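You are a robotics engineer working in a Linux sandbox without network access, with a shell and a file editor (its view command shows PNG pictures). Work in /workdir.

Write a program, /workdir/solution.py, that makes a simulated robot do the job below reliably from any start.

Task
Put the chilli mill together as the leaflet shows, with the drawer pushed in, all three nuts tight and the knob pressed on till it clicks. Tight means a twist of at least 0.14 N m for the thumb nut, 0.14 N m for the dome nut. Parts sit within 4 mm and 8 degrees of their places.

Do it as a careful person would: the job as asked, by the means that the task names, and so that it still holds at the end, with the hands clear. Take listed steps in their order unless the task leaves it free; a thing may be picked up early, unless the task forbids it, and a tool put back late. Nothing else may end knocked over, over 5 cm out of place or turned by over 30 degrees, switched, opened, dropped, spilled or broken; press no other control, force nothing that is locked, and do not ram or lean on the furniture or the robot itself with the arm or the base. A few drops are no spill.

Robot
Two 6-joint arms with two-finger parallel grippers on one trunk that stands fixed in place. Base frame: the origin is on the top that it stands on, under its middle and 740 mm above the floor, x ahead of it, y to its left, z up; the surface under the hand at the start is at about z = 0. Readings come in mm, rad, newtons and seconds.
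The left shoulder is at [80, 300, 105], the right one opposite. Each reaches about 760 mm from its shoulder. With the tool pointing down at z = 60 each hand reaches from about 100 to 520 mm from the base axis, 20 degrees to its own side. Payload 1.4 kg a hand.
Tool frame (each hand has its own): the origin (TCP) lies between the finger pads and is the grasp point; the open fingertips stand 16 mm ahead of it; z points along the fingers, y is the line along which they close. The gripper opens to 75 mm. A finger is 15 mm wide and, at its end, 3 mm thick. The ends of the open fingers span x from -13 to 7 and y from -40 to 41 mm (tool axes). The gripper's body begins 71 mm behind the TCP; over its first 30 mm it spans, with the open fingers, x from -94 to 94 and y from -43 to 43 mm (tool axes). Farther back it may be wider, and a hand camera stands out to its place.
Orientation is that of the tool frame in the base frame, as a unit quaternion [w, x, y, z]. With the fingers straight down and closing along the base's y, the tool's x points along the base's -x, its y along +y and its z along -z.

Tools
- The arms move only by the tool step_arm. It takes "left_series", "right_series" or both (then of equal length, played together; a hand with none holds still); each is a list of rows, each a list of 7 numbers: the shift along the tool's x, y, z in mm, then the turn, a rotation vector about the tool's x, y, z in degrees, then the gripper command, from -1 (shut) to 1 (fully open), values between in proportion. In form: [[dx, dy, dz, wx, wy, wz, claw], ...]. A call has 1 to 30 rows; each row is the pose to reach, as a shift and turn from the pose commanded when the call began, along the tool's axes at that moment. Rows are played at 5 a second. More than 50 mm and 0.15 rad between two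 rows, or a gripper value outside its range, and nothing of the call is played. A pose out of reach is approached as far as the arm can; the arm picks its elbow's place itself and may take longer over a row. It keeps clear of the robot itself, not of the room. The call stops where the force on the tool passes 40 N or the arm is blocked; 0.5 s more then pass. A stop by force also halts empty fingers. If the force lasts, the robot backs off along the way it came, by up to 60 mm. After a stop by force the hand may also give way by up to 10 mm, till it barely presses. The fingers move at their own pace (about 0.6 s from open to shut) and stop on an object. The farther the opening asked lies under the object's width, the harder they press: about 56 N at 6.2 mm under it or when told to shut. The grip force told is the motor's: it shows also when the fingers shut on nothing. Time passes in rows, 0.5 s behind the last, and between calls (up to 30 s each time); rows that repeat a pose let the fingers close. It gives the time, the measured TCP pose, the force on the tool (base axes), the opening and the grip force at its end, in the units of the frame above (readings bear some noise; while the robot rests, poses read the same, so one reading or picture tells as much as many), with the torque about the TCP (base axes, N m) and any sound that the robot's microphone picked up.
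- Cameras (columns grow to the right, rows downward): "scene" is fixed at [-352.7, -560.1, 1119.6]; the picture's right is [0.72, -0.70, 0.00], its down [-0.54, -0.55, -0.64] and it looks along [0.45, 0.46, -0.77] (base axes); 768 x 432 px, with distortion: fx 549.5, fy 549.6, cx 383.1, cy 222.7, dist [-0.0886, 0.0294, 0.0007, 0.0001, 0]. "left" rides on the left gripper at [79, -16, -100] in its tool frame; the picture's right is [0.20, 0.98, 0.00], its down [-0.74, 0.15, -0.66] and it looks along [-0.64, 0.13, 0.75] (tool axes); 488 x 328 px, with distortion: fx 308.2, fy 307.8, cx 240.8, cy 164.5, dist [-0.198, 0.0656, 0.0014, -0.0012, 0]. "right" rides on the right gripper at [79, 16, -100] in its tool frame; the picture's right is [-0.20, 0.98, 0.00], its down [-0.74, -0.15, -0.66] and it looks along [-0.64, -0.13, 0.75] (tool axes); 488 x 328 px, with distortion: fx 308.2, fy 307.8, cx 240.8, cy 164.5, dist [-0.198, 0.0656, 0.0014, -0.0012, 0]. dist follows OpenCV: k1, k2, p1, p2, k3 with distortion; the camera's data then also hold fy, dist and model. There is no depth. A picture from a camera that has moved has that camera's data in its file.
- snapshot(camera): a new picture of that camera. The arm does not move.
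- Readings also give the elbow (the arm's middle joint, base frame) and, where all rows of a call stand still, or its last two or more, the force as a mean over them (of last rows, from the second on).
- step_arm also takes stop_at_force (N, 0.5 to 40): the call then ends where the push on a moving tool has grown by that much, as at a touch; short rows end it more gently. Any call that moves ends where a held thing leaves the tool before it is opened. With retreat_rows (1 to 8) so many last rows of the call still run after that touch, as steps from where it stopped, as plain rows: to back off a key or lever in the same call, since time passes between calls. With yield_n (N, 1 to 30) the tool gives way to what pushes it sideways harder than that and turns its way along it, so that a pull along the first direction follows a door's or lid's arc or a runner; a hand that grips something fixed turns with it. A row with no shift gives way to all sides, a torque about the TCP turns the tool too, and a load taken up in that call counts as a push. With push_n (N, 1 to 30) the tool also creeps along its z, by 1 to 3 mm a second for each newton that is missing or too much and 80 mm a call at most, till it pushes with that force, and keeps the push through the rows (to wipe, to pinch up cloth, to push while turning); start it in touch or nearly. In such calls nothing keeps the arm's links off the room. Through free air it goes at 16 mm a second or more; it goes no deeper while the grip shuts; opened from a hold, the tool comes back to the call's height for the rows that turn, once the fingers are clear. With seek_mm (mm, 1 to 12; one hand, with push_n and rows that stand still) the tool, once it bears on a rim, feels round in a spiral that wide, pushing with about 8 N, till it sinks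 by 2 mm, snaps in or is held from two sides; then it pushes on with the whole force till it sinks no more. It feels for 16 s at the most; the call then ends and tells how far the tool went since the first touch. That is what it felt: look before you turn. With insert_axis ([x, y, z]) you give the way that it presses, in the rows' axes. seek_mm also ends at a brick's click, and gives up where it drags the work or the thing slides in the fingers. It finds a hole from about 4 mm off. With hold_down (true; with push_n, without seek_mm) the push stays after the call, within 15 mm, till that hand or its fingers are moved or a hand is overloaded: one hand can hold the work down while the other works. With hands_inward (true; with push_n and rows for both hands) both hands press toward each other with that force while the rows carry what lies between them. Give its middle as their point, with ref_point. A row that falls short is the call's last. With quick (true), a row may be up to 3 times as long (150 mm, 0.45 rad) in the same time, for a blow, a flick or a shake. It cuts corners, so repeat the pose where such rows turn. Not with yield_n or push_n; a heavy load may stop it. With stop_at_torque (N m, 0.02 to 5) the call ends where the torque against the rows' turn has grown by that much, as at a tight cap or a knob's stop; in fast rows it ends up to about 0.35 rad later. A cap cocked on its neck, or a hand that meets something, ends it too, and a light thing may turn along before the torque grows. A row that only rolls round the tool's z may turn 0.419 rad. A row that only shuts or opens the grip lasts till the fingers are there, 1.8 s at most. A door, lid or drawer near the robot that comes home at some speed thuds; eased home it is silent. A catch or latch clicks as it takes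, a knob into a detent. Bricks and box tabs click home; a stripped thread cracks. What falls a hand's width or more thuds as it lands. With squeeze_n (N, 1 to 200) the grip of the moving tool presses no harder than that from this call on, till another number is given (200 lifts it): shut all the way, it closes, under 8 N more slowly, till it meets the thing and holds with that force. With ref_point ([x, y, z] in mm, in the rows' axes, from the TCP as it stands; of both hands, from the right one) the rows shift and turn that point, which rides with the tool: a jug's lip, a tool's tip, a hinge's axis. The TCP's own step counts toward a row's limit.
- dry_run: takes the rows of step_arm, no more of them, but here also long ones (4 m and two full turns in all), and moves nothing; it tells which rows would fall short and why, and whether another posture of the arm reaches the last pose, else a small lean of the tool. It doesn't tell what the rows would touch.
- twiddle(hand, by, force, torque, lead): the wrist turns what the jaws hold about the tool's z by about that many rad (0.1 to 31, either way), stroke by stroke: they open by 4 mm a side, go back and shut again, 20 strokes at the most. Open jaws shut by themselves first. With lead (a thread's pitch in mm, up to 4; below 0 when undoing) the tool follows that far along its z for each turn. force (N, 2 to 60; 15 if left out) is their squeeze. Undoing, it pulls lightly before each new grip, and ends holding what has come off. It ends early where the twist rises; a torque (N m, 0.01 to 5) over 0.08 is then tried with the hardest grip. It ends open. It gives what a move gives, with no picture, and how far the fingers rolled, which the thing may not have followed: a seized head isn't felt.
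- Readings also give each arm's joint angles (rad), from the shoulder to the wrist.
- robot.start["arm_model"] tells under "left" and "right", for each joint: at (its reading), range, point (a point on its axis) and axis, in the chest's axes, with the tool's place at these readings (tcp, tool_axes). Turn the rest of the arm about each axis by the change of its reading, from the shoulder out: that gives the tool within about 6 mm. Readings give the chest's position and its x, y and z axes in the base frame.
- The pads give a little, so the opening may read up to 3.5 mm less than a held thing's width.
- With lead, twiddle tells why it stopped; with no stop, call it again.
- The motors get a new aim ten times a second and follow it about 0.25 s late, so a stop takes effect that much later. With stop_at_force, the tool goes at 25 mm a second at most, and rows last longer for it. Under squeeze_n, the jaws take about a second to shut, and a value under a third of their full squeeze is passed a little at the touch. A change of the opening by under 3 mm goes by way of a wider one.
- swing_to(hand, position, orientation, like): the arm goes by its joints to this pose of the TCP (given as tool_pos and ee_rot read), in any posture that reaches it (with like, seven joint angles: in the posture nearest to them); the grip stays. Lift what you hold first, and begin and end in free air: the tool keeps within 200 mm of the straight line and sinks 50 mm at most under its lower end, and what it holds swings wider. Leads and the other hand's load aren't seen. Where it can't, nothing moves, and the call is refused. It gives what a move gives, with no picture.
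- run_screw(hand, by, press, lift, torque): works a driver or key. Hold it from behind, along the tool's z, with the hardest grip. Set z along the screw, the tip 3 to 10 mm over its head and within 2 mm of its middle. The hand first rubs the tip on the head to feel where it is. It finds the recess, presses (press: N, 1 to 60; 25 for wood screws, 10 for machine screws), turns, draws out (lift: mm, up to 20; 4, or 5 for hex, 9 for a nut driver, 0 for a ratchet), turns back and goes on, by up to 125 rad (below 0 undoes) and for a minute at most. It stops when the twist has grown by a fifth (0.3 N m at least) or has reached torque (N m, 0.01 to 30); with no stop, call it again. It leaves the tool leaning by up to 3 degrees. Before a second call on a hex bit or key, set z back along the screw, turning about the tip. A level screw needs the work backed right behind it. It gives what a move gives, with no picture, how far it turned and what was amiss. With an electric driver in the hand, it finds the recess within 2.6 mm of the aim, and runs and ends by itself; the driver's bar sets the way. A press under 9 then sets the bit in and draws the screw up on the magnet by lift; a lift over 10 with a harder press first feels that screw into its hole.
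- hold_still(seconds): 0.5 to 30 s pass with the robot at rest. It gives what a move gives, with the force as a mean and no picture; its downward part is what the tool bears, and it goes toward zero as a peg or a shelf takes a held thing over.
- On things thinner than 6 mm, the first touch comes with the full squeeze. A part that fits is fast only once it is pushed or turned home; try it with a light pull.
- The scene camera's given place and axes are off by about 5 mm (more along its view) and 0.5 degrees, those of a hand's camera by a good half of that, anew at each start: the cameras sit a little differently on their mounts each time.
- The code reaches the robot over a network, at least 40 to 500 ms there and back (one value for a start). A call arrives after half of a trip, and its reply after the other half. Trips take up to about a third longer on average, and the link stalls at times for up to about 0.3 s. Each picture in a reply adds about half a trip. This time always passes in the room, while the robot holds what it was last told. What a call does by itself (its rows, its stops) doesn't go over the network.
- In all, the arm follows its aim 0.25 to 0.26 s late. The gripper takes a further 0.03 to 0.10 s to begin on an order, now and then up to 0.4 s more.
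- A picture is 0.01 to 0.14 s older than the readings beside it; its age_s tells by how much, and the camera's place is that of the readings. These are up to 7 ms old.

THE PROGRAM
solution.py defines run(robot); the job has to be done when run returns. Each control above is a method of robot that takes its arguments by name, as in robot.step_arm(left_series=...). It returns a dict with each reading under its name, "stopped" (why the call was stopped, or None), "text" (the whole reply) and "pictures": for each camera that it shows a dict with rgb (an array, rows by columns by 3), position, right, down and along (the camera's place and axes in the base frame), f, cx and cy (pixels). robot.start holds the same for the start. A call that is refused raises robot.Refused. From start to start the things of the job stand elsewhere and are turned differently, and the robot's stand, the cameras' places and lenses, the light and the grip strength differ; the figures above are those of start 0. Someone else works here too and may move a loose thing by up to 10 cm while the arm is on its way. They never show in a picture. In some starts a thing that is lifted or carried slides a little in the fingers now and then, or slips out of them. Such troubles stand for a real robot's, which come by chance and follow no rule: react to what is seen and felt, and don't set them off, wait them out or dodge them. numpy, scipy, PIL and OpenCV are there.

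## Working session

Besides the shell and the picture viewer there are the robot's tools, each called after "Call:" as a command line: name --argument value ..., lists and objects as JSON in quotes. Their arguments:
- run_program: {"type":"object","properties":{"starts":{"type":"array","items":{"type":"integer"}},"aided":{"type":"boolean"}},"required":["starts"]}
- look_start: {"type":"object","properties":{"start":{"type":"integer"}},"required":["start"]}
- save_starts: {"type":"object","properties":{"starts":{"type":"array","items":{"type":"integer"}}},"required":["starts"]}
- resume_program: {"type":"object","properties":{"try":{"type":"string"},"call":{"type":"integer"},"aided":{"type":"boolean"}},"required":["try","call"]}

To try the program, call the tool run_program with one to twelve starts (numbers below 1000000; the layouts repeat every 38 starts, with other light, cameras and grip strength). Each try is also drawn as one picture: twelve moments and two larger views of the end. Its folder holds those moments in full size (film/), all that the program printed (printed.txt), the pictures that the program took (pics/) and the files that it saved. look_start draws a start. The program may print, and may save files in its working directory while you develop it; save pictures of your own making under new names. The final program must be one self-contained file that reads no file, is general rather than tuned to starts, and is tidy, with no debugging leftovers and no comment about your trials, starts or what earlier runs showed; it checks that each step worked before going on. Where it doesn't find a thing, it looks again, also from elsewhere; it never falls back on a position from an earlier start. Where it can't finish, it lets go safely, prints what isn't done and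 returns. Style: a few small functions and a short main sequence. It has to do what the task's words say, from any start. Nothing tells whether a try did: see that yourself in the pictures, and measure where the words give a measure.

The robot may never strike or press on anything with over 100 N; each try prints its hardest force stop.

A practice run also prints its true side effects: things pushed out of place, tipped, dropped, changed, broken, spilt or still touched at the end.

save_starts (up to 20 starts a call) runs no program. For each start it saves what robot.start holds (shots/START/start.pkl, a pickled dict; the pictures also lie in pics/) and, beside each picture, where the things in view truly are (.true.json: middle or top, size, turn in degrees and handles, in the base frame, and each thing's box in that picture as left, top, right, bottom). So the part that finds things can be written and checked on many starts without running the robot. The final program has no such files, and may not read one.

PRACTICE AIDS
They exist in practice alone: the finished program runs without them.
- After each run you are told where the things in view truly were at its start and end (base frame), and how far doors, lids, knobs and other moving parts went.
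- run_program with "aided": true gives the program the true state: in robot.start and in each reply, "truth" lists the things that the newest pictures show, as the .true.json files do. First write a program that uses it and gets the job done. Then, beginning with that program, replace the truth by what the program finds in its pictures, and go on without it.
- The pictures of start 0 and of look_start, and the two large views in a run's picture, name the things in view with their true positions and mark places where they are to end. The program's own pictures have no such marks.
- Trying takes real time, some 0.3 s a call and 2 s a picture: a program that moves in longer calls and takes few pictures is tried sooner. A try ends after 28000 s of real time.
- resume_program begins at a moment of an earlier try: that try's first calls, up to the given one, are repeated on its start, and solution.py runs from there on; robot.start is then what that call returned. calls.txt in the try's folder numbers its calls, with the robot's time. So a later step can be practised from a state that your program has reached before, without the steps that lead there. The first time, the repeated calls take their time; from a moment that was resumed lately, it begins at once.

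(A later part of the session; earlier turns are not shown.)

```bash
cd /workdir/dev; cat src/80_fit.py
```

```text
# ---------------------------------------------------------------- fitting

@dataclass
class Gate:
    """A height over its seat at which a part may catch, and the way in which it is worked past that."""
    height: float
    way: object = None
    radius: float = 0
    tilt: float = 0
    turn: float = 0
    depth: float = 6        # how far it can go on below


@dataclass
class Seat:
    """Where a kind of part belongs in the case's frame, and what lies on its way there."""
    kind: Kind
    place: tuple
    gates: tuple = ()
    proud: float = 0        # how high it rests before it is screwed or pressed home
    hover: float = 5
    sight: object = None    # finds in a picture a seat that can move


def wobble(gate, above, attempt, skid):
    """Poses over the seat that come down on a gate and circle there, low side first, making up for the skid."""
    fall = np.arange(above, 2, -3)[1:]
    row = np.arange(-len(fall), 30)
    angle = row * np.pi / (5 if gate.tilt else 3)
    vigour = np.interp(row, (2, 6, 20, 28), (0, 0.6, 1, 0))
    radius = gate.radius * vigour * (1 + 0.2 * attempt)
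    turn = gate.turn * vigour * (1 + 0.7 * min(attempt, 2.4))
    tilt = gate.tilt * np.interp(row, (2, 5, 18, 27), (0, 1, 1, 0))
    x, y = np.outer(skid, np.interp(row, (0, 4, 22, 29), (0, -3, -3.5, 0))) + radius * [np.cos(angle), np.sin(angle)]
    z = np.r_[fall, np.interp(range(30), (0, 4, 22, 29), (1, -3.5, -4, -gate.depth - 3))]
    return move(x, y, gate.height + z, -tilt * np.sin(angle), tilt * np.cos(angle), turn * np.sin(row * np.pi / 7))


def corner_first(gate, above, attempt, skid):
    """Poses that dip one corner of a square into its pocket, drag it into the pocket's corner and set the square straight."""
    corner = np.where(skid < 0, -1, 1) * ((1, 1), (-1, -1), (1, 1), (1, -1), (-1, 1), (1, 1))[attempt]
    row = np.arange(30)
    pitch, roll = np.outer(corner * (1, -1), np.interp(row, (0, 2, 18, 24), (0, 1, 1, 0))) * gate.tilt
    x, y = (np.outer(corner, np.interp(row, (0, 2, 7, 17, 24, 29), (0, -1, -1, 2, 1.2, 0))) * gate.radius
            + np.outer(skid, np.interp(row, (6, 10, 24, 29), (0, -2, -3, 0))))
    z = np.interp(row, (0, 2, 7, 17, 24, 29), (above, 4, -2, -4.5, -7, -gate.depth - 3))
    yaw = gate.turn * np.interp(row, (9, 12, 22, 27), (0, 1, 1, 0)) * np.sin(row * np.pi / 4)
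    return move(x, y, gate.height + z, roll, pitch, yaw)


def work_down(bench, carry, seat):
    """Lower the load onto its seat through one gate after the other."""
    def height():
        return (inv(carry.goal) @ arm.load.pose)[2, 3]

    arm = carry.arm
    for gate, below in zip(seat.gates, [*(gate.height for gate in seat.gates[1:]), seat.proud]):
        first = gate is seat.gates[0]
        if not gate.way:
            align(bench, arm, carry.goal @ move(z=gate.height + 6), 2)
            continue
        for attempt in range(7):
            if height() < gate.height - np.clip((gate.height - below) / 2, 2.3, 5):
                break
            if attempt == 6:
                bench.fitted[-1].suspect = True
                raise Trouble('the %s does not go down' % seat.kind.name)
            if seat.sight:
                align(bench, arm, carry.goal @ move(z=gate.height + seat.hover + 2), 3)
                carry.goal = frame(carry.goal[:3, :3], seat.sight(bench, look(bench, arm))[:3, 3])
            if attempt or first or height() > gate.height + 12:
                align(bench, arm, carry.goal @ move(z=gate.height + (seat.hover if first else 4)), 1)
            skid = (arm.skid(arm.load.pose[:3, 3]) @ carry.goal[:3, :3])[:2]
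            steer(arm, carry.goal @ gate.way(gate, height() - gate.height, attempt, skid))
            regard_load(bench, arm)


def bring(bench, seat, goal):
    """Fetch a part and lower it onto its seat; the hand still holds it."""
    rise = seat.gates[0].height + seat.hover + 6
    carry = fetch(bench, seat.kind, lifted(goal, rise))
    travel(bench, carry.arm, carry.goal @ move(z=rise + 14) @ inv(carry.arm.grip))
    check_grip(bench, carry)
    work_down(bench, carry, seat)
    return carry


def on_seat(part, seat):
    """Whether a part is at the pose of its seat; the crank droops there under its own weight."""
    off = untwist(inv(seat) @ part.pose)
    shift, tilt, turn = {KNOB: (3, 6, 180), CRANK: (4.2, 8, 180), RING: (3.5, 6, 7), HOPPER: (3.5, 6, 7)}.get(part.kind, (3.5, 6, 180))
    return norm(off[:3]) < shift and norm(off[3:5]) < tilt and abs(off[5]) < turn


def telling(view, part):
    """Whether a picture shows how high a part is, and the hopper with its lugs."""
    framed = view.inside(view.pixels(apply(part.pose, part.shape.points))).mean()
    return unit(view.pose[:3, 3] - part.middle)[2] < STEEP and framed > (0.9 if part.kind is HOPPER else 0.4)


def confirm(bench, part, seat, views=()):
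    """Count a loose part as fitted if one of two pictures shows it at the pose of its seat."""
    part.pose, part.suspect = seat, False
    views = [view for view in views if telling(view, part)]
    for index in range(2):
        views += [close_look(bench, part.middle, views)] if index == len(views) else []
        pose, part.pose = part.pose, seat
        if not track(bench, views[index], part, 2):
            part.pose = pose
        elif on_seat(part, seat):
            bench.loose.remove(part)
            bench.fitted.append(part)
            part.pose = part.pose if part.kind is CRANK else seat
            return part
    if part.pose is seat:
        bench.forget(part)
    raise Trouble('the %s is not on its seat' % part.kind.name)


def retrace(bench, seat, goal):
    """Look for a part that was lost over its seat, where it may lie or hang on a gate."""
    for part in list(bench.lost):
        if part.kind is seat.kind and norm((part.pose - goal)[:2, 3]) < 30:
            view = close_look(bench, Thing(part.shape, goal).middle)
            heights = goal[2, 3] + np.array([0, seat.proud, *(gate.height for gate in seat.gates)])
            pose, fit = max((fit_thing(view, Thing(part.shape, guess, part.kind), spread(2, 2, 2, 3, 3, 8), bench.things())
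                             for guess in move(*goal[:2, 3], heights, yaw=heading(part.pose))), key=lambda option: option[1].support)
            if fit.support > 0.42:
                part.pose = pose
                bench.lost.remove(part)
                bench.loose.append(part)


def fit_part(bench, seat):
    """Put a part on its seat, unless a mishap has left it there."""
    goal = bench.case.pose @ move(*seat.place)
    retrace(bench, seat, goal)
    for part in locate(bench, seat.kind):
        period = 1 if part.kind is CRANK else 360 / part.kind.symmetry
        turn = heading(part.pose) - wrap(heading(part.pose) - heading(goal), period)
        place = move(*goal[:2, 3], np.clip(part.pose[2, 3], goal[2, 3], goal[2, 3] + seat.proud), yaw=turn)
        if on_seat(part, place):
            return confirm(bench, part, place)
    carry = bring(bench, seat, goal)
    part = carry.arm.load
    let_go(bench, carry.arm)
    return confirm(bench, part, carry.goal @ move(z=seat.proud), [look(bench, carry.arm)])


def clear_lane(bench):
    """Set aside what stands in the drawer's way."""
    lane = Thing(DRAWER_LANE, bench.case.pose)
    for _ in range(10):
        parts = [part for part in bench.loose
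                 if part.kind is not DRAWER and lane.distance(apply(part.pose, part.shape.points)).min() < 0]
        if not parts:
            return
        part, carry = choose(bench, parts, lifted(bench.case.pose @ move(z=170)), aside=True)
        if approach(bench, part, carry):
            take(bench, part, carry)
            set_down(bench, carry.arm, carry.goal)
        search(bench, lambda: part.kind not in bench.missing())
    raise Trouble("the drawer's way is not free")


def slide_in(bench, arm, home):
    """Set the drawer's rear end on the ledge, put one corner into the case and then the other."""
    rear = move(65)
    mouth = home @ move(-25)
    for side in (-1, 1, -1, 1):
        row = np.arange(30)
        x = np.interp(row, (0, 3, 9, 17, 22, 29), (-14, -12, -1, 3, 10, 28))
        y = np.interp(row, (9, 16, 20, 26), (-6, 4, 4, 0)) * side
        z = np.interp(row, (0, 4, 20, 29), (4, -2.5, -2, 0.5))
        yaw = np.interp(row, (15, 22), (-11, 0)) * side + np.interp(row, (19, 22, 29), (0, 2.5, 0)) * (-1) ** row
        poses = mouth @ move(x, y, z, yaw=yaw) @ move(pitch=np.interp(row, (16, 24), (3, 0))) @ inv(rear)
        align(bench, arm, poses[0], 1.5)
        steer(arm, poses)
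        regard_load(bench, arm)
        if (inv(mouth) @ arm.load.pose @ rear)[0, 3] > 15:
            return
    raise Trouble('the drawer does not go in')


def push_home(bench, drawer, home):
    """Push the drawer in by its pull with shut fingers."""
    start, end = (pose @ move(-66) for pose in (drawer.pose @ move(-3), home @ move(8)))
    tools, own = grips(PULL)
    side, *grip = cheapest(bench.stance_costs(PULL, [end, start, move(z=30) @ start], without(bench.obstacles(), drawer), own))
    arm, tool = bench.arms[side], tools[tuple(grip)]
    arm.set_opening(0)
    travel(bench, arm, move(z=30) @ start @ tool)
    look(bench, arm)
    arm.settle(arm.line(start @ tool))
    arm.follow(arm.line(end @ move(4) @ tool, 25))
    arm.follow(arm.line(move(z=10) @ end @ move(-20) @ tool))


def fit_drawer(bench, seat):
    home = bench.case.pose @ move(*seat.place)
    drawer = locate(bench, DRAWER)[0]
    if norm((inv(home) @ drawer.pose)[:3, 3] - (-35, 0, 0)) > 45 or abs((drawer.pose - home)[2, 3]) > 7:
        clear_lane(bench)
        carry = fetch(bench, DRAWER, home @ move([-64, -103, -103, -104], [0, 18, -18, 0], [0, 5, 5, 20], yaw=[0, -11, 11, 0]))
        arm, drawer = carry.arm, carry.arm.load
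        travel(bench, arm, home @ move(-104, 0, 20) @ inv(arm.grip))
        check_grip(bench, carry)
        slide_in(bench, arm, home)
        let_go(bench, arm)
        track(bench, look(bench, arm), drawer, 3)
    push_home(bench, drawer, home)
    drawer.pose = home
    if not track(bench, close_look(bench, apply(home, np.array([[-45, 0, 22]]))[0]), drawer, 3):
        bench.forget(drawer)
        raise Trouble('the drawer is not seen in the case')
    if (inv(home) @ drawer.pose)[0, 3] < -2.5:
        raise Trouble('the drawer is not pushed in')
    drawer.pose = home
    bench.loose.remove(drawer)
    bench.fitted.append(drawer)


def best_stroke(bench, kind, pose, obstacles):
    """The arm and the tool poses, in the nut's frame, of the longest clockwise turn that there is room for."""
    tools, own = grips(kind)
    costs = bench.stance_costs(kind, [pose] * 3, obstacles, 1.5 * own)
    costs[[bool(arm.load) for arm in bench.arms]] += BLOCKED
    worst = np.maximum.accumulate([np.roll(costs, steps, 1) for steps in range(19)])
    steps, side, *grip = cheapest(worst + 80 / (np.arange(19) + 0.01)[:, None, None, None, None])
    if worst[(steps, side, *grip)] >= BLOCKED or steps < 3:
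        raise Trouble('there is no room to turn the %s' % kind.name)
    return bench.arms[side], move(yaw=-np.linspace(0, 10 * steps, steps // 2 + 2)) @ tools[tuple(grip)]


def stroke(arm, turn, width):
    """Open, swing back, grip lightly and turn along these joint rows."""
    back = turn[np.argmin(norm(turn - arm.read, axis=1))::-1]
    aims = arm.ahead(np.concatenate([[arm.read], back, [turn[0]] * 4, turn[1:]]))
    claws = np.where(np.arange(len(aims)) < len(back) + 3, 2 * (width + 9) / OPEN - 1, -1)
    return arm.command(aims, claws, squeeze_n=14, quick=True)


def nut_height(bench, arm, nut, goal):
    """How far over its seat a new picture shows the nut."""
    bench.fitted.remove(nut)
    view = look(bench, arm)
    pose, fit = fit_thing(view, nut, spread(1, 1, 1.5, 0.5, 0.5, 1), bench.things())
    bench.fitted.append(nut)
    if fit.support > 0.3:
        nut.pose = goal @ move(z=(inv(goal) @ pose)[2, 3])
    return (inv(goal) @ nut.pose)[2, 3]


def screw_down(bench, nut, goal):
    """Run a nut down in light, quick strokes, then tighten it till two slow ones in a row meet the torque."""
    arm, tools = best_stroke(bench, nut.kind, goal, without(bench.obstacles(), nut))
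    height, width = (inv(goal) @ nut.pose)[2, 3], nut.kind.width
    arm.set_opening(width + 14)
    travel(bench, arm, goal @ move(z=height + 15) @ tools[0] @ move(z=-25))
    look(bench, arm)
    arm.settle(arm.line(goal @ move(z=height) @ tools[0]))
    for count in range(90):
        reply = stroke(arm, arm.nearest(goal @ move(z=height - 0.3) @ tools), width)
        if count % 2 or height < 2.5 or reply['stopped']:
            height = nut_height(bench, arm, nut, goal)
        if height < 1.2 or not arm.holds(nut.kind):
            break
    angles = np.arange(2, min((len(tools) - 2) * 20, 110), 3.0)
    tight = 0
    for _ in range(16):
        pose = goal @ move(z=max(height - 0.3, 0))
        turn = arm.nearest(pose @ tools)
        arm.set_opening(width + 10)
        arm.follow(turn[np.argmin(norm(turn - arm.read, axis=1))::-1])
        height = nut_height(bench, arm, nut, goal)
        arm.settle(arm.line(pose @ tools[0]))
        arm.set_opening(0, squeeze_n=200)
        if not arm.holds(nut.kind):
            break
        reply = arm.follow(arm.nearest(pose @ move(yaw=-angles) @ tools[0]), stop_at_torque=0.25)
        tight = tight + 1 if reply['stopped'] and arm.holds(nut.kind) else 0
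        if tight == 2:
            break
    let_go(bench, arm)
    if tight < 2 or nut_height(bench, arm, nut, goal) > 2.5:
        raise Trouble('the %s does not get tight' % nut.kind.name)


def fitted_at(bench, seat):
    """The part on a seat, fitted now if it is not there yet."""
    place = bench.case.pose @ move(*seat.place)
    there = [part for part in bench.fitted if part.kind is seat.kind and norm((part.pose - place)[:3, 3]) < 15]
    return there[0] if there else fit_part(bench, seat)


def fit_thumb_nut(bench, seat):
    screw_down(bench, fitted_at(bench, seat), bench.case.pose @ move(*seat.place))


def crank_pin(bench):
    """The crank, and the seat of the knob on its pin."""
    crank = next(part for part in bench.fitted if part.kind is CRANK)
    x, y, _ = apply(crank.pose, np.array([(0, -78.1, 25.9)]))[0]
    return crank, move(x, y, bench.case.pose[2, 3] + CRANK_HEIGHT + 5.7, yaw=heading(crank.pose))


def sight_crank(bench, view):
    """Find in a picture how the crank stands, since it turns at a touch; give the seat on its pin."""
    crank, hub = crank_pin(bench)[0], bench.case.pose @ move(z=CRANK_HEIGHT)
    prior, others, last, best = spread(1.5, 1.5, 1.5, 2, 2, 6), without(bench.things(), crank), heading(crank.pose), 7
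    for guess in move(*hub[:3, 3], yaw=last + np.arange(0, 360, 15)):
        pose, fit = fit_thing(view, Thing(CRANK.shape, guess, CRANK), prior, others, hub)
        fit.support += 0.17 * (abs(wrap(heading(pose) - last)) < 15)
        if fit.evidence > best:
            best, crank.pose = fit.evidence, pose
    return crank_pin(bench)[1]


def fit_dome_nut(bench, seat):
    """The spindle turns freely, so the right hand holds the crank while the left one screws."""
    nut, goal = fitted_at(bench, seat), bench.case.pose @ move(*seat.place)
    (crank, pin), (tools, own), holder = crank_pin(bench), grips(CRANK_PIN), bench.arms[1]
    turning = [Thing(HAND, goal @ move(z=20, yaw=yaw) @ move(pitch=150)) for yaw in (-20, -90)]
    costs = bench.stance_costs(CRANK_PIN, [pin], without(bench.obstacles(), crank) + turning, own, dip=-0.3)[1]
    if costs.min() >= BLOCKED:
        raise Trouble('the crank cannot be held')
    tool = tools[cheapest(costs)]
    holder.set_opening(30)
    travel(bench, holder, move(z=15) @ pin @ tool @ move(z=-30))
    holder.settle(holder.line(sight_crank(bench, look(bench, holder)) @ tool))
    holder.set_opening(0, squeeze_n=200)
    holder.load, holder.grip = crank, inv(holder.tool) @ crank.pose
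    if not 3 < holder.opening < 16:
        raise Trouble('the crank cannot be held')
    screw_down(bench, nut, goal)
    let_go(bench, holder)
    sight_crank(bench, look(bench, holder))


def press(arm, force):
    """Press the load straight down with a force, then ease off."""
    here = arm.read
    strain = arm.strain(here, arm.load.pose[:3, 3], (0, 0, -force))
    shares = np.array([0.3, 0.6, 0.8, 1, 1, 1, 0.5, 0])[:, None]
    return arm.command(here + shares * strain + arm.lead(here, shares * np.clip(strain / 0.01, -1, 1)))


def press_home(bench, arm, goal):
    """Press the knob on till it is heard to snap and seen to be home."""
    for force in (6, 12, 18, 22):
        if lean(arm.load.pose) > 10:
            break
        press(arm, force)
        regard_load(bench, arm)
        if bench.has_snapped() and (arm.load.pose - goal)[2, 3] < 3:
            return
    raise Trouble('the knob does not click')


def turn_crank(bench, arm, place):
    """Bring the knob in the hand to its place: that turns the crank as in the leaflet and sets the spindle straight."""
    crank, axis = crank_pin(bench)[0], bench.case.pose
    for _ in range(5):
        knob = arm.load.pose
        x, y = (inv(axis) @ knob)[:2, 3]
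        angle = np.degrees(np.arctan2(x, -y))
        crank.pose = axis @ move(z=(crank.pose - axis)[2, 3], yaw=angle)
        if norm((knob - place)[:3, 3] * (1, 0.8, 0.6)) < 1.2:
            return
        share = np.linspace(0, 1, int(abs(angle) / 1.5) + 3)
        arc = (axis @ move(yaw=-angle * share) @ inv(axis) @ knob)[:, :3, 3]
        arc += np.outer(share, place[:3, 3] - arc[-1])
        arm.settle(arm.nearest(move(*(arc - knob[:3, 3]).T) @ arm.tool, arm.grip[:3, 3]))
        regard_load(bench, arm)


def fit_knob(bench, seat):
    """Put the knob on its pin, or grip it there if a mishap has left it so; press it on and set the crank."""
    goal = crank_pin(bench)[1]
    retrace(bench, seat, goal)
    knob = locate(bench, KNOB)[0]
    if norm((knob.pose - goal)[:3, 3]) < 12:
        _, carry = choose(bench, [knob], lifted(goal))
        if not approach(bench, knob, carry):
            raise Trouble('the knob is not on its pin')
        grasp(bench, knob, carry)
    else:
        bench.sounds.clear()
        carry = bring(bench, seat, goal)
    arm, knob, place = carry.arm, carry.arm.load, bench.case.pose @ move(*seat.place)
    try:
        press_home(bench, arm, goal)
        bench.unsteady = CRANK, KNOB, SPINDLE, LID, SPACER, DOME
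        turn_crank(bench, arm, place)
    finally:
        if bench.has_snapped():
            let_go(bench, arm)
    confirm(bench, knob, place @ move(yaw=heading(knob.pose)), [look(bench, arm)])
```

```bash
cd /workdir/dev; cat src/70_handle.py
```

```text
# ---------------------------------------------------------------- handling

def regard_load(bench, arm):
    """Check that the load is still held, and correct the grip from a new picture."""
    load = arm.load
    if not arm.holds(load.kind):
        raise Trouble('the %s is not in the fingers' % load.kind.name)
    view, others = look(bench, arm), without(bench.things(), load)
    pad = arm.tool @ move(z=PAD)
    down = unit(-pad[2, :3] * (1, 0, 1))
    slips = [(1.5, 0, move())] + [(5, 0.1 + slide / 600 + abs(swing) / 900, move(*slide * down, pitch=swing))
                                  for swing in (0, 20, -20, 45, -45) for slide in (0, 10, 20, 30)]
    best = 0.25
    for play, handicap, slip in slips:
        prior = spread(play, 0.4, play, 0.5, 1.5 * play, 0.5)
        prior[3:, 3:] += 9 * np.outer(load.pose[2, :3] @ pad[:3, :3], load.pose[2, :3] @ pad[:3, :3])
        pose, fit = fit_thing(view, Thing(load.shape, pad @ slip @ inv(pad) @ load.pose, load.kind), prior, others, pad)
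        if fit.support - handicap > best and fit.length > 60:
            best, arm.grip = fit.support - handicap, inv(arm.tool) @ pose
        if best > 0.42:
            break
    load.pose = arm.tool @ arm.grip
    load.pose = turn_lugs(view, load, others)
    arm.grip = inv(arm.tool) @ load.pose


def check_grip(bench, carry):
    """Make sure that the load sits in the fingers about as planned."""
    arm = carry.arm
    regard_load(bench, arm)
    slip = untwist(move(z=-PAD) @ arm.grip @ carry.tool @ move(z=PAD))
    if norm(slip[:3]) > 7 or norm(slip[3:]) > 16:
        raise Trouble('the %s has slid in the fingers' % arm.load.kind.name)


def best_opening(bench, part, carry):
    """What the pick of a carry costs with the opening that suits it best, and that opening."""
    joints, obstacles = carry.arm.joints_for(carry.pick(part))[None], without(bench.obstacles(), part)
    return min((bench.posture_cost(carry.arm, joints, opening, obstacles)[0] - opening / 20, opening)
               for opening in np.minimum(part.kind.width + np.array([26, 20, 16, 12]), OPEN))


def approach(bench, part, carry):
    """Bring the open hand before a part; tell whether that lies as it was planned for."""
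    arm, expected = carry.arm, part.pose
    planned, opening = best_opening(bench, part, carry)
    arm.set_opening(opening)
    part.failed.append((carry, 6, 25))
    travel(bench, arm, move(z=12) @ carry.pick(part) @ move(z=-38))
    support = track(bench, look(bench, arm), part, 5)
    if not support:
        bench.forget(part)
        return False
    if support < 0.52 and not part.vetted:
        part.failed.pop()
        scrutinise(bench, part)
        return False
    change, (cost, opening) = untwist(inv(expected) @ part.pose), best_opening(bench, part, carry)
    if norm(change[:3]) > 12 or norm(change[3:]) > 15:
        part.failed, part.vetted = [], False
    elif cost > planned + 5:
        part.failed.pop()
    else:
        arm.set_opening(opening)
        return True
    return False


def lift(bench, arm):
    arm.follow(arm.line(bench.way_out(arm.load)[-1] @ inv(arm.load.pose) @ arm.tool, 70))


def grasp(bench, part, carry):
    """Close the hand on a part. If the fingertips stick on what it stands on, lift them and aim higher."""
    arm, expected, rise, sticking = carry.arm, part.pose, 0, False
    for _ in range(4):
        if sticking:
            rise += 1.5
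            arm.follow(arm.line(move(z=8) @ arm.tool))
        sticking = arm.settle(arm.line(move(z=rise) @ carry.pick(part), 70), 1.5, limit=10)
        track(bench, look(bench, arm), part, 2)
        if abs(untwist(inv(expected) @ part.pose)[5]) > 20:
            let_go(bench, arm)
            raise Trouble('the %s is turned otherwise than it seemed' % part.kind.name)
        miss = norm((move(z=rise) @ carry.pick(part) - arm.tool)[:3, 3])
        if miss < 2.2 + rise / 3:
            break
    if miss > 6:
        raise Trouble('the hand does not get to the %s' % part.kind.name)
    off = untwist(inv(carry.pick(part)) @ arm.tool)
    arm.set_opening(0, squeeze_n=200)
    if not arm.holds(part.kind):
        let_go(bench, arm)
        bench.forget(part)
        raise Trouble('the fingers do not close on the %s' % part.kind.name)
    arm.load, arm.grip = part, inv(carry.tool @ twist(off * (1, 0, 1, 0, 1, 0)))


def take(bench, part, carry):
    grasp(bench, part, carry)
    lift(bench, carry.arm)
    check_grip(bench, carry)
    bench.vain_looks = 0


def align(bench, arm, pose, within):
    """Bring the load to a pose in the air, by sight."""
    for _ in range(4):
        arm.settle(arm.line(pose @ inv(arm.grip), 60), 0.8 * within)
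        regard_load(bench, arm)
        miss = norm((arm.load.pose - pose)[:3, 3] * (1, 1, 0.4))
        if miss < within + 0.4:
            return
    if miss > within + 2.5:
        raise Trouble('the %s cannot be lined up' % arm.load.kind.name)


def steer(arm, poses, **options):
    """Take the load through poses, whatever it touches."""
    return arm.follow(arm.nearest(poses @ inv(arm.grip), arm.grip[:3, 3]), **options)


def let_go(bench, arm):
    """Open the hand and draw it back along the line that leaves the most room."""
    arm.load = None
    arm.set_opening(arm.opening + 15)
    tool, obstacles = arm.tool, bench.obstacles() + arm.twin.body()
    back, up = -tool[:3, 2], np.array([0, 0, 1])
    level = unit((back - 0.3 * tool[:3, 0]) * (1, 1, 0))

    def cost(path):
        points, radii, room = arm.balls(path, arm.opening)
        on_the_way = np.minimum(bench.crowding(points, radii, room, obstacles), 30).mean()
        return on_the_way + 0.1 * min(bench.crowding(points[-1], radii, room + 16, obstacles), 300) + len(path) / 10

    paths = [arm.line(move(*length * unit(way)) @ tool, 70) for length in (40, 70)
             for way in (back + 0.15 * up, back + up, up, back + level, level + 0.3 * up)]
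    arm.follow(min(paths, key=cost), rest=1)


def set_down(bench, arm, pose):
    """Put the load on the board, and see how it comes to rest."""
    part = arm.load
    travel(bench, arm, move(z=25) @ pose @ inv(arm.grip))
    regard_load(bench, arm)
    arm.settle(arm.line(move(z=6) @ pose @ inv(arm.grip), 60), 1.5, limit=10)
    regard_load(bench, arm)
    steer(arm, move(z=np.array([4, 2, 0, -1, -1.5])) @ pose)
    let_go(bench, arm)
    part.failed, part.vetted = [], False
    if not track(bench, look(bench, arm), part, 4):
        bench.forget(part)


def put_by(bench, arm, choice):
    """Set the load down where the grip that the hand has allows; each further choice is a worse place."""
    part = arm.load
    leans = 0, 0.8 * part.kind.tipping, 90, 104, 135, 180
    held = np.array([held for held, _ in stopovers(bench, part, leans, [inv(arm.grip)])])
    if not len(held):
        raise Trouble('there is no room to set the %s down' % part.kind.name)
    drops = np.repeat((0, 7, 15), len(held))
    poses = move(z=drops) @ np.tile(held, (3, 1, 1))
    costs = bench.posture_cost(arm, arm.joints_for(poses @ inv(arm.grip)), arm.opening + 15, without(bench.obstacles(), part))
    costs += drops + lean(poses) / 3 + norm((poses - part.pose)[:, :3, 3], axis=1) / 100
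    for _ in range(choice):
        costs[norm((poses - poses[np.argmin(costs)])[:, :3, 3], axis=1) < 50] += BLOCKED
    set_down(bench, arm, poses[np.argmin(costs)])


def choose(bench, parts, way, aside=False):
    """The part and the carry that cost the least, among those that the robot allows."""
    for _ in range(30):
        part, carry = min(((part, plan(bench, part, way, aside)) for part in parts), key=lambda option: option[1].cost)
        if carry.cost >= BLOCKED:
            break
        make_room(bench, carry.arm)
        ends = way @ inv(way[0]) @ carry.goal if carry.final else carry.goal[None]
        if all(map(carry.arm.allows, (carry.pick(part), *ends @ carry.tool))):
            return part, carry
    bench.forget(part)
    raise Trouble('no grip on the %s leads to its place' % part.kind.name)


def fetch(bench, kind, way):
    """Pick up a part with a grip that suits its goal, gripping it anew on the way if need be."""
    for _ in range(7):
        part, carry = choose(bench, locate(bench, kind), way)
        if approach(bench, part, carry):
            take(bench, part, carry)
            if carry.final:
                return carry
            set_down(bench, carry.arm, carry.goal)
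    raise Trouble('the %s cannot be picked up' % kind.name)


def recover(bench):
    """After a mishap, get both hands empty and clear."""
    for arm in bench.arms:
        for choice in range(3):
            if arm.load in bench.loose and arm.holds(arm.load.kind):
                with suppress(Trouble):
                    lift(bench, arm)
                with suppress(Trouble):
                    put_by(bench, arm, choice)
        if arm.load in bench.loose:
            bench.forget(arm.load)
        if arm.load or bench.crowding(*arm.balls(arm.read, arm.opening), bench.things()) >= BLOCKED:
            let_go(bench, arm)
```

```bash
cd /workdir/dev; cat src/65_search.py; cat src/60_find.py
```

```text
# ---------------------------------------------------------------- searching

FAIR = 0.44                 # the sureness from which a match is worth a second look


def find_mill(bench):
    """Place the case and its board by the scene camera, with the arms swung aside if they hide it."""
    def fit_at(pivot):
        for play in (45, 6):
            edges = view.edges([Thing(CASE, pivot), Thing(BOARD, pivot @ BOARD_UNDER_CASE)])
            fit = fit_edges(view, edges, pivot, spread(play, play, 0.1, 0.02, 0.02, 1.5), guesses=1 + play // 40)
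            pivot = pivot @ twist(fit.twist)
        return pivot, fit

    for swivel in (0, -0.5, 0.3):
        for arm in bench.arms:
            arm.follow(arm.line(move(z=max(200 - arm.tool[2, 3], 0)) @ arm.tool, 150))
            arm.follow(np.r_[swivel * np.sign(arm.base[1]), arm.read[1:]])
        view = View(bench.robot.snapshot(camera='scene')['pictures']['scene'])
        view.near = bench.fixtures() + [thing for arm in bench.arms for thing in arm.body()]
        pose, fit = max((fit_at(move(x, y, BOARD_TOP)) for x in (240, 380) for y in range(-600, 601, 100)),
                        key=lambda option: option[1].evidence)
        if fit.support > 0.5 and fit.length > 700:
            bench.case, bench.board = Thing(CASE, pose), Thing(BOARD, pose @ BOARD_UNDER_CASE)
            bench.dish = Thing(DISH, bench.board.pose @ DISH_BY_BOARD)
            return
    raise Trouble('the mill is not found')


def outlooks(bench, arm, reaches):
    """Postures above all that may stand on the board, with the hand as steep as the wrist allows."""
    wrists = [(0, 0)] + [(s * yaw, s * roll) for s in (1, -1) for yaw in (0, -0.45) for roll in (0.7, 1.3, 1.85)]
    joints = np.array([straight + (swivel, 0, 0, 0, *wrist) for swivel in np.arange(-1.75, 1.8, 0.35) for wrist in wrists
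                       for straight in arm.nearest(move(*arm.base) @ move(np.array(reaches), 0, 180, pitch=180))])
    return joints[bench.posture_cost(arm, joints, OPEN, bench.obstacles() + [Thing(UNSEEN, bench.board.pose)]) < 5]


def clearness(bench, arm, joints, spots):
    """How well, from 0 to 1, the hand's camera shows spots from each of these postures."""
    cameras = arm.tool_at(joints) @ arm.mount
    local = apply(inv(cameras), spots)
    x, y, z = np.moveaxis(local, -1, 0)
    eyes, distance = cameras[:, None, :3, 3], norm(local, axis=-1)
    clear = (abs(x) < 0.8 * z) & (abs(y) < 0.5 * z) & (distance < 560)
    cover = np.concatenate([apply(inv(arm.mount) @ t.pose, t.shape.faces) for t in hand_cover(np.eye(4), OPEN)])
    clear[clear] = ~hidden(local[clear], cover)
    for share in (0.06, 0.12, 0.2, 0.3):
        clear[clear] = bench.case.distance((spots + share * (eyes - spots))[clear]) > 0
    steepness = (eyes - spots)[..., 2] / distance
    return clear * np.interp(distance, (380, 560), (1, 0)) * np.interp(steepness, (0.35, 0.6), (0, 1))


def sweep(bench, reaches):
    """Pictures from one outlook after another, each chosen to show the most of what is still unseen."""
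    spots = table_grid(bench, 25).reshape(-1, 3)
    on_case = spots[:, 2] > CASE_TOP
    want = 1 / (1 + np.maximum(bench.off_board(spots), 0) / 100)
    want += sum(8 * np.exp(-norm((spots - part.middle)[:, :2], axis=1) / 70) for part in bench.lost)
    want *= np.min([thing.distance(spots) for thing in bench.fixtures()], 0) > 0
    want /= want.sum()
    options = [(arm, outlooks(bench, arm, reaches)) for arm in bench.near_arms()]
    options = [(arm, *option) for arm, joints in options for option in zip(joints, clearness(bench, arm, joints, spots))]

    def gain(arm, joints, shows):
        worth = shows @ want * (1 if arm.error.any() else 0.3) + 0.5 * shows[on_case].mean() * (not arm.error.any())
        return worth / (1 + 0.25 * abs(joints - arm.read).max())

    while options:
        gains = [gain(*option) for option in options]
        if max(gains) < 0.008:
            return
        arm, joints, shows = options.pop(np.argmax(gains))
        with suppress(Trouble):
            arm.set_opening(OPEN)
            go(bench, arm, joints)
            want *= 1 - 0.9 * shows
            yield look(bench, arm)


def table_grid(bench, pitch):
    """Points just over the surfaces on which parts may lie."""
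    x, y = np.meshgrid(np.arange(-290, 182, pitch), np.arange(-480, 481, pitch))
    points = apply(bench.board.pose, np.stack([x, y, 0 * x], -1))
    points[..., 2] = bench.level(points) + 9
    return points


def explained(bench, view, things, width):
    """A mask of the lines on which the edges of the board, the dish, the hand and the given things show."""
    mask = np.zeros(view.smooth.shape[:2], np.uint8)
    for middle, extent in view.edges([bench.board, bench.dish, *view.cover, *things]):
        cv2.polylines(mask, [np.int32(view.pixels(middle + np.outer((-0.6, 0.6), extent)).round())], False, 1, width)
    return mask


def ignore_known(bench, view):
    """Keep the edges of fixed things from passing for those of a loose part."""
    view.grain = view.grain * np.float32(1 - 0.6 * explained(bench, view, [bench.case, *bench.fitted], 3))[..., None]


def oddness(bench, view, grid):
    """From 0 to 1, how full of unexplained edges a picture is at points of the grid; NaN where they are hidden."""
    contrast = np.sqrt(sum(view.gradients[:2]))
    edgy = np.clip(contrast - 0.7 - 2 * np.median(contrast), 0, 1) * (1 - explained(bench, view, bench.things(), 7))
    points = grid.reshape(-1, 3)
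    seen = view.unhidden(points, without(bench.obstacles(), *bench.hints) + view.cover + view.near)
    seen &= norm(points - view.pose[:3, 3], axis=1) < 620
    seen = cv2.erode(np.float32(seen.reshape(grid.shape[:2])), np.ones((3, 3)))
    odd = view.sample(cv2.GaussianBlur(edgy, (0, 0), 1.5), view.pixels(grid))
    share = cv2.GaussianBlur(seen, (0, 0), 2.2)
    return np.where(share > 0.6, cv2.GaussianBlur(odd * seen, (0, 0), 2.2), np.nan)


@cache
def rests(kind):
    """The tilts in which a part can lie, upright first; a round or square one may also lean on something."""
    tilt, turn = np.meshgrid(np.arange(0, 181, 3), np.arange(0, 360 / kind.symmetry, 15))
    poses, points = move(pitch=tilt) @ move(yaw=turn), kind.shape.points[::3]
    height = (poses[..., 2, :3] @ (points.mean(0) - points).T).max(-1)
    stable = (height <= minimum_filter(height, (5, 9), mode=('wrap', 'nearest'))) & (tilt > 0) & ((tilt < 180) | (turn == 0))
    leans = (27, 52, 72, 125)[:3 if kind.shape.radius > 40 else 4] if kind.symmetry > 2 else ()
    tilts = [move(), *poses[stable], *(move(pitch=angle) for angle in leans)]
    return [tilt for tilt in tilts if lean(tilt) < 95 or not kind.reversible]


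def likeness(view, kind, points):
    """From 0 to 1, how well the pixels that show each of the points match a kind's colour."""
    mean, play = kind.colour
    return np.exp(-np.square((view.tints(points) - mean) / play).sum(1))


def rough_fits(bench, view, spot, kind, tipped):
    """A quick fit near a spot for each way in which a part may lie."""
    shape, ray, play = kind.shape, view.pose[:3, 3] - spot, 0.45 * kind.shape.radius
    for tilt in rests(kind)[:None if tipped else 1]:
        for yaw in np.arange(0, 360 / (kind.symmetry if abs(tilt[2, 2]) > 0.999 else 1), 18 if shape.radius > 40 else 30):
            part = Thing(shape, bench.resting(shape, move(*spot, yaw=yaw) @ tilt @ move(*-shape.middle)), kind)
            part.pose = move(*ray[:2] * (part.middle - spot)[2] / ray[2]) @ part.pose
            pivot, edges = move(*part.middle), view.edges([part])
            stride = len(edges) // 70 + 1
            fit = fit_edges(view, edges[::stride] * [[1], [stride]], pivot, spread(play, play, 2, 4, 4, 7), guesses=1)
            part.pose = bench.resting(shape, pivot @ twist(fit.twist) @ inv(pivot) @ part.pose)
            yield part, fit


def temper(bench, view, part, fit):
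    """Lower a fit's support if edges of one direction are missing, the colour is wrong or the part would have tipped."""
    points = apply(part.pose, part.shape.points[::3])
    seen = view.unhidden(points, bench.things() + view.cover + view.near)
    fit.support = min(fit.support, fit.weakest + 0.2)
    fit.support *= min(1, 0.5 + 1.7 * likeness(view, part.kind, points[seen]).mean()) if seen.any() else 0
    fit.support -= 0.03 * (lean(part.pose) > 20)
    fit.share = seen.mean()
    return fit


def matches(bench, view, spot, kind, tipped):
    """Parts of a kind that may explain a spot by their edges and their colour, each with its fit."""
    options = sorted(rough_fits(bench, view, spot, kind, tipped), key=lambda option: -option[1].evidence)
    upright, others = ([option for option in options if (lean(option[0].pose) < 20) == wanted] for wanted in (True, False))
    for part, fit in upright[:3] + others[:4]:
        if fit.support > 0.24:
            part.pose, fit = max((fit_thing(view, Thing(kind.shape, guess, kind), spread(4, 4, 3, 5, 5, 5), bench.things(), guesses=1)
                                  for guess, _ in guesses_for(bench, part)), key=lambda option: option[1].support)
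        yield part, temper(bench, view, part, fit)


def identify(bench, view, spot, tipped):
    """The missing part that best explains a spot, and how sure that is."""
    x, y = np.meshgrid(*[np.arange(-18, 19, 3)] * 2)
    patch = spot + np.c_[x.ravel(), y.ravel(), 0 * x.ravel()]
    kinds = [kind for kind in bench.missing() if (likeness(view, kind, patch) > 0.4).mean() > 0.06]
    options = [option for kind in kinds for option in matches(bench, view, spot, kind, tipped)]
    part, fit = max(options, key=lambda option: option[1].evidence, default=(None, None))
    if not part or any(other.distance(part.middle) < 4 and other.shape.radius >= part.shape.radius for other in bench.loose):
        return None, 0
    mistakes = sum(other.kind is part.kind and norm((other.middle - part.middle)[:2]) < 12 for other in bench.mistakes)
    return part, fit.support * min(1, 0.15 + 1.2 * fit.share) - 0.04 * mistakes


def admit(bench, part, sureness, needed, hints):
    """Count a match as found if it is sure enough or bears out one of the hints; a fair one becomes a hint."""
    fair = sureness > FAIR
    if sureness > needed or fair and any(hint.kind is part.kind and norm(hint.middle - part.middle) < 8 for hint in hints):
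        bench.loose = [other for other in bench.loose if part.distance(other.middle) > 2] + [part]
        bench.hints = [hint for hint in bench.hints if hint.kind in bench.missing() and part.distance(hint.middle) > 10]
        return True
    if fair:
        bench.hints.append(part)
    return False


def review(bench, view):
    """Follow the loose parts that a picture should show; one that it does not show is only a hint from now on."""
    for part in list(bench.loose):
        screens = without(bench.things(), part) + view.cover + view.near
        if view.unhidden(apply(part.pose, part.shape.points[::5]), screens).mean() > 0.7 and not track(bench, view, part, 4):
            bench.loose.remove(part)
            bench.hints.append(part)


def recognise(bench, view, bare, close_to=None):
    """Add the missing parts that a picture shows, and mark in bare where it shows none. Give the odd spots that are left."""
    grid, tried, hints = table_grid(bench, 4), [], list(bench.hints)
    review(bench, view)
    ignore_known(bench, view)
    while True:
        odd = oddness(bench, view, grid)
        bare |= odd < 0.02
        odd = np.nan_to_num(odd) * ~bare
        peaks = (odd > 0.1) & (odd >= maximum_filter(odd, 13))
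        for spot in [*grid[peaks][np.argsort(-odd[peaks])], *[close_to] * (close_to is not None)]:
            if all(norm(spot - other) > 20 for other in tried):
                tried.append(spot)
                close = close_to is not None and norm(spot - close_to) < 60
                needed = max(0.46 - 0.03 * bench.vain_looks, 0.36) if close else 0.55
                if admit(bench, *identify(bench, view, spot, close), needed, hints):
                    break
        else:
            return list(grid[peaks])


def doubtful(bench, doubts, bare):
    """Where odd spots, each given with its picture, suggest that missing parts lie; the likeliest first."""
    grid = table_grid(bench, 4)
    rated = [(spot, *identify(bench, view, spot, True)) for view, spot in doubts
             if not bare.ravel()[norm(grid - spot, axis=2).argmin()] and all(part.distance(spot) > 12 for part in bench.things())]
    return [bench.spot_under(part) if sureness > FAIR else spot
            for spot, part, sureness in sorted(rated, key=lambda rating: -rating[2]) if sureness > 0.15 or bench.vain_looks]


def search(bench, done):
    """Look for the missing parts till done: where they were lost, all over the table, then closely at what is doubtful."""
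    def examine(point, looks):
        used = []
        with suppress(Trouble):
            while len(used) < looks and not done():
                used.append(close_look(bench, point, used))
                recognise(bench, used[-1], bare, point)

    for reaches in ((210, 290, 380), (250, 330, 420)):
        bare, doubts, seen = np.zeros(table_grid(bench, 4).shape[:2], bool), [], []
        for part in bench.lost:
            examine(bench.spot_under(part), 1)
        for view in sweep(bench, reaches) if not done() else ():
            doubts += [(view, spot) for spot in recognise(bench, view, bare)]
            if done():
                break
        for spot in doubtful(bench, doubts, bare) if not done() else ():
            fresh = all(norm(spot - other) > 45 for other in seen) and all(part.distance(spot) > 12 for part in bench.loose)
            if fresh and len(seen) < 8:
                seen.append(spot)
                examine(spot, 2 if len(seen) < 4 else 1)
        bench.lost = [part for part in bench.lost if part.kind in bench.missing()]
        if done():
            break
        bench.vain_looks += 1
    bench.hints = []


def survey(bench):
    find_mill(bench)
    search(bench, lambda: not bench.missing())


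def likeliest(bench, views, part):
    """The way to lie, near a part's pose, that two pictures agree on best; and its support in them."""
    def fits(option):
        found = []
        for view, play in zip([*views, *views], (3, 3, 1.5, 1.5)):
            option.pose, fit = fit_thing(view, option, spread(*[play] * 6), bench.things(), guesses=1)
            found.append(temper(bench, view, option, fit))
        return option, found[2:]

    options = [option for view in views for option, fit in matches(bench, view, part.middle, part.kind, True) if fit.support > 0.25]
    option, found = max(map(fits, [Thing(part.shape, part.pose, part.kind), *options]),
                        key=lambda both: sum(fit.evidence for fit in both[1]))
    return option.pose, sum(fit.support * fit.length for fit in found) / (sum(fit.length for fit in found) + 20)


def scrutinise(bench, part):
    """Settle from two sides how a part lies, or forget it if it is not there."""
    views = [close_look(bench, part.middle)]
    views.append(close_look(bench, part.middle, views))
    for view in views:
        ignore_known(bench, view)
    bench.loose.remove(part)
    pose, support = likeliest(bench, views, part)
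    bench.loose.append(part)
    if support > max(0.4 - 0.025 * bench.vain_looks, 0.28):
        part.pose, part.vetted = pose, True
    else:
        bench.vain_looks += 1
        bench.forget(part)


def locate(bench, kind):
    """The loose parts of a kind, looked for anew if none is known. Those that have tipped or were lost are checked."""
    def known():
        return [part for part in bench.loose if part.kind is kind]

    for _ in range(4):
        if not known():
            search(bench, known)
        if not known():
            break
        for part in known():
            if not part.vetted and (lean(part.pose) > 20 or any(lost.kind is kind for lost in bench.mistakes)):
                scrutinise(bench, part)
        if known():
            return known()
    raise Trouble('the %s is not found' % kind.name)
# ---------------------------------------------------------------- finding

STEEP = 0.87                # the sine of the steepest line of sight that still shows a part's height


def balance(bench, arm, view):
    """Take the view's white from the board, or else from the camera's last picture of it."""
    x, y = np.meshgrid(np.arange(-150, 151, 20), np.arange(-370, 371, 20))
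    points = apply(bench.board.pose, np.c_[x.ravel(), y.ravel(), np.full(x.size, BOARD_TOP)])
    points = points[view.unhidden(points, [bench.case, *view.cover, *view.near])]
    if len(points) > 30:
        arm.white = np.median(view.sample(view.smooth, view.pixels(points)[None])[0], 0)
    view.white = arm.white


def look(bench, arm):
    """A picture from the hand, its camera placed by the mill and, away from that, by the board."""
    view = arm.snapshot()
    if not arm.load and arm.opening > 25:
        arm.sight_fingers(view)
    view.near = bench.fixtures() + arm.twin.body() + arm.body()[:1]
    fixed = [bench.case, *(part for part in bench.fitted if part.kind not in bench.unsteady)]
    if norm((arm.tool - bench.case.pose)[:2, 3]) > 130:
        fixed.append(bench.board)
    arm.sight(view, fixed, without(bench.things(), *fixed))
    balance(bench, arm, view)
    return view


def go(bench, arm, joints):
    make_room(bench, arm)
    if arm.follow(bench.route(arm, joints))['stopped'] or norm((arm.tool - arm.tool_at(joints))[:3, 3]) > 35:
        raise Trouble('the %s arm was stopped on its way' % arm.side)


def travel(bench, arm, tool):
    go(bench, arm, arm.nearest(tool))


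def guesses_for(bench, part):
    """Poses that a resting part may have, with the play of their tilt: as believed, or leaning on the board's edge."""
    pose, foot = part.pose, part.pose[:3, 3]
    level = min((0, BOARD_TOP), key=lambda z: abs(z - foot[2]))
    upright = move(*foot[:2], (level + foot[2]) / 2, yaw=heading(pose))
    guesses = [(upright, 0.7) if lean(pose) < 3 and abs(level - foot[2]) < 5 else (pose, 3)]
    if lean(pose) < 40 and foot[2] < 16 and -6 < bench.off_board(foot) < 0.6 * part.kind.width:
        hinge = np.cross((0, 0, 1), unit(bench.off_board(foot + np.eye(3)) - bench.off_board(foot)))
        for angle in (0, 17, 30):
            leaning = twist([*part.middle, *angle * hinge]) @ move(yaw=heading(pose)) @ move(*-part.shape.middle)
            guesses.append((bench.resting(part.shape, leaning), 3.5))
    return guesses


def turn_lugs(view, part, others):
    """The pose of a part; the hopper's round body fits a picture at any turn, so its lugs are tried all round."""
    if part.kind is not HOPPER:
        return part.pose
    fits = [fit_thing(view, Thing(part.shape, pose, part.kind), spread(1, 1, 1, 1, 1, 6), others, pose, 1)
            for pose in part.pose @ move(yaw=wrap(np.arange(0, 180, 15), 180))]
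    pose, fit = max(fits, key=lambda option: option[1].evidence)
    return pose if fit.evidence > fits[0][1].evidence + 4 else part.pose


def track(bench, view, part, sigma):
    """Correct a resting part's pose from a picture; tell how well it shows, 0 if it does not."""
    guesses, others, best = guesses_for(bench, part), without(bench.things(), part), 0.3
    for play, handicap in ((sigma, 0), (3 * sigma, 0.08)):
        for index, (guess, tilt) in enumerate(guesses):
            prior = spread(play, play, max(2, play / 2), tilt, tilt, min(1.5 * play, 12))
            pose, fit = fit_thing(view, Thing(part.shape, guess, part.kind), prior, others, guesses=int(2 + play / 4))
            if fit.support - handicap - 0.02 * bool(index) > best:
                best, part.pose = fit.support - handicap, pose
        if best > 0.45:
            break
    if best <= 0.3:
        return 0
    part.pose = turn_lugs(view, part, others)
    return best


def close_look(bench, point, used=()):
    """A picture of a point from near by, if possible from another side than the views used so far."""
    azimuth, tilt = np.meshgrid(np.arange(0, 360, 20), (-15, 0, 15, 30))
    tools = move(*point, yaw=azimuth.ravel()) @ move(pitch=180 - tilt.ravel()) @ move(z=np.array([[-75], [-120], [-165]]))
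    tools, obstacles, costs = tools.reshape(-1, 4, 4), bench.obstacles(), []
    solid = [thing for thing in obstacles if thing.distance(point) > 3]
    obstacles.append(Thing(SPINDLE_ROOM, bench.case.pose))
    if SPINDLE in bench.missing():      # it is tall and may stand anywhere
        obstacles.append(Thing(UNSEEN, bench.board.pose))
    for arm in bench.arms:
        joints, rays = arm.joints_for(tools), (tools @ arm.mount)[:, :3, 3] - point
        cost = bench.posture_cost(arm, joints, OPEN, obstacles) + 0.5 * abs(joints - arm.read).max(1) + norm(rays, axis=1) / 40
        cost += np.minimum(bench.crowding(point + np.linspace(0.15, 0.8, 8)[:, None] * rays[:, None], 4, 10, solid), 10)
        cost += sum(np.interp(unit(rays) @ unit(view.pose[:3, 3] - point), (0.5, 0.9, 1), (0, 2.4, 15)) for view in used)
        costs.append(cost + np.interp(unit(rays)[:, 2], (0, 0.7, STEEP, 1), (3, 0, 0.6, 4)) + BLOCKED * bool(arm.load))
    for _ in range(3):
        side, best = cheapest(np.array(costs))
        if costs[side][best] < BLOCKED:
            with suppress(Trouble):
                bench.arms[side].set_opening(OPEN)
                travel(bench, bench.arms[side], tools[best])
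                return look(bench, bench.arms[side])
        costs[side] += 20 + BLOCKED * (norm((tools - tools[best])[:, :3, 3], axis=1) < 30)
    raise Trouble('a place cannot be looked at')


def make_room(bench, arm):
    """Take the other arm out of this one's way."""
    other = arm.twin
    if not other.load and abs(other.read - other.parked)[:4].max() > 0.2:
        other.follow(bench.route(other, other.parked), rest=0)
```

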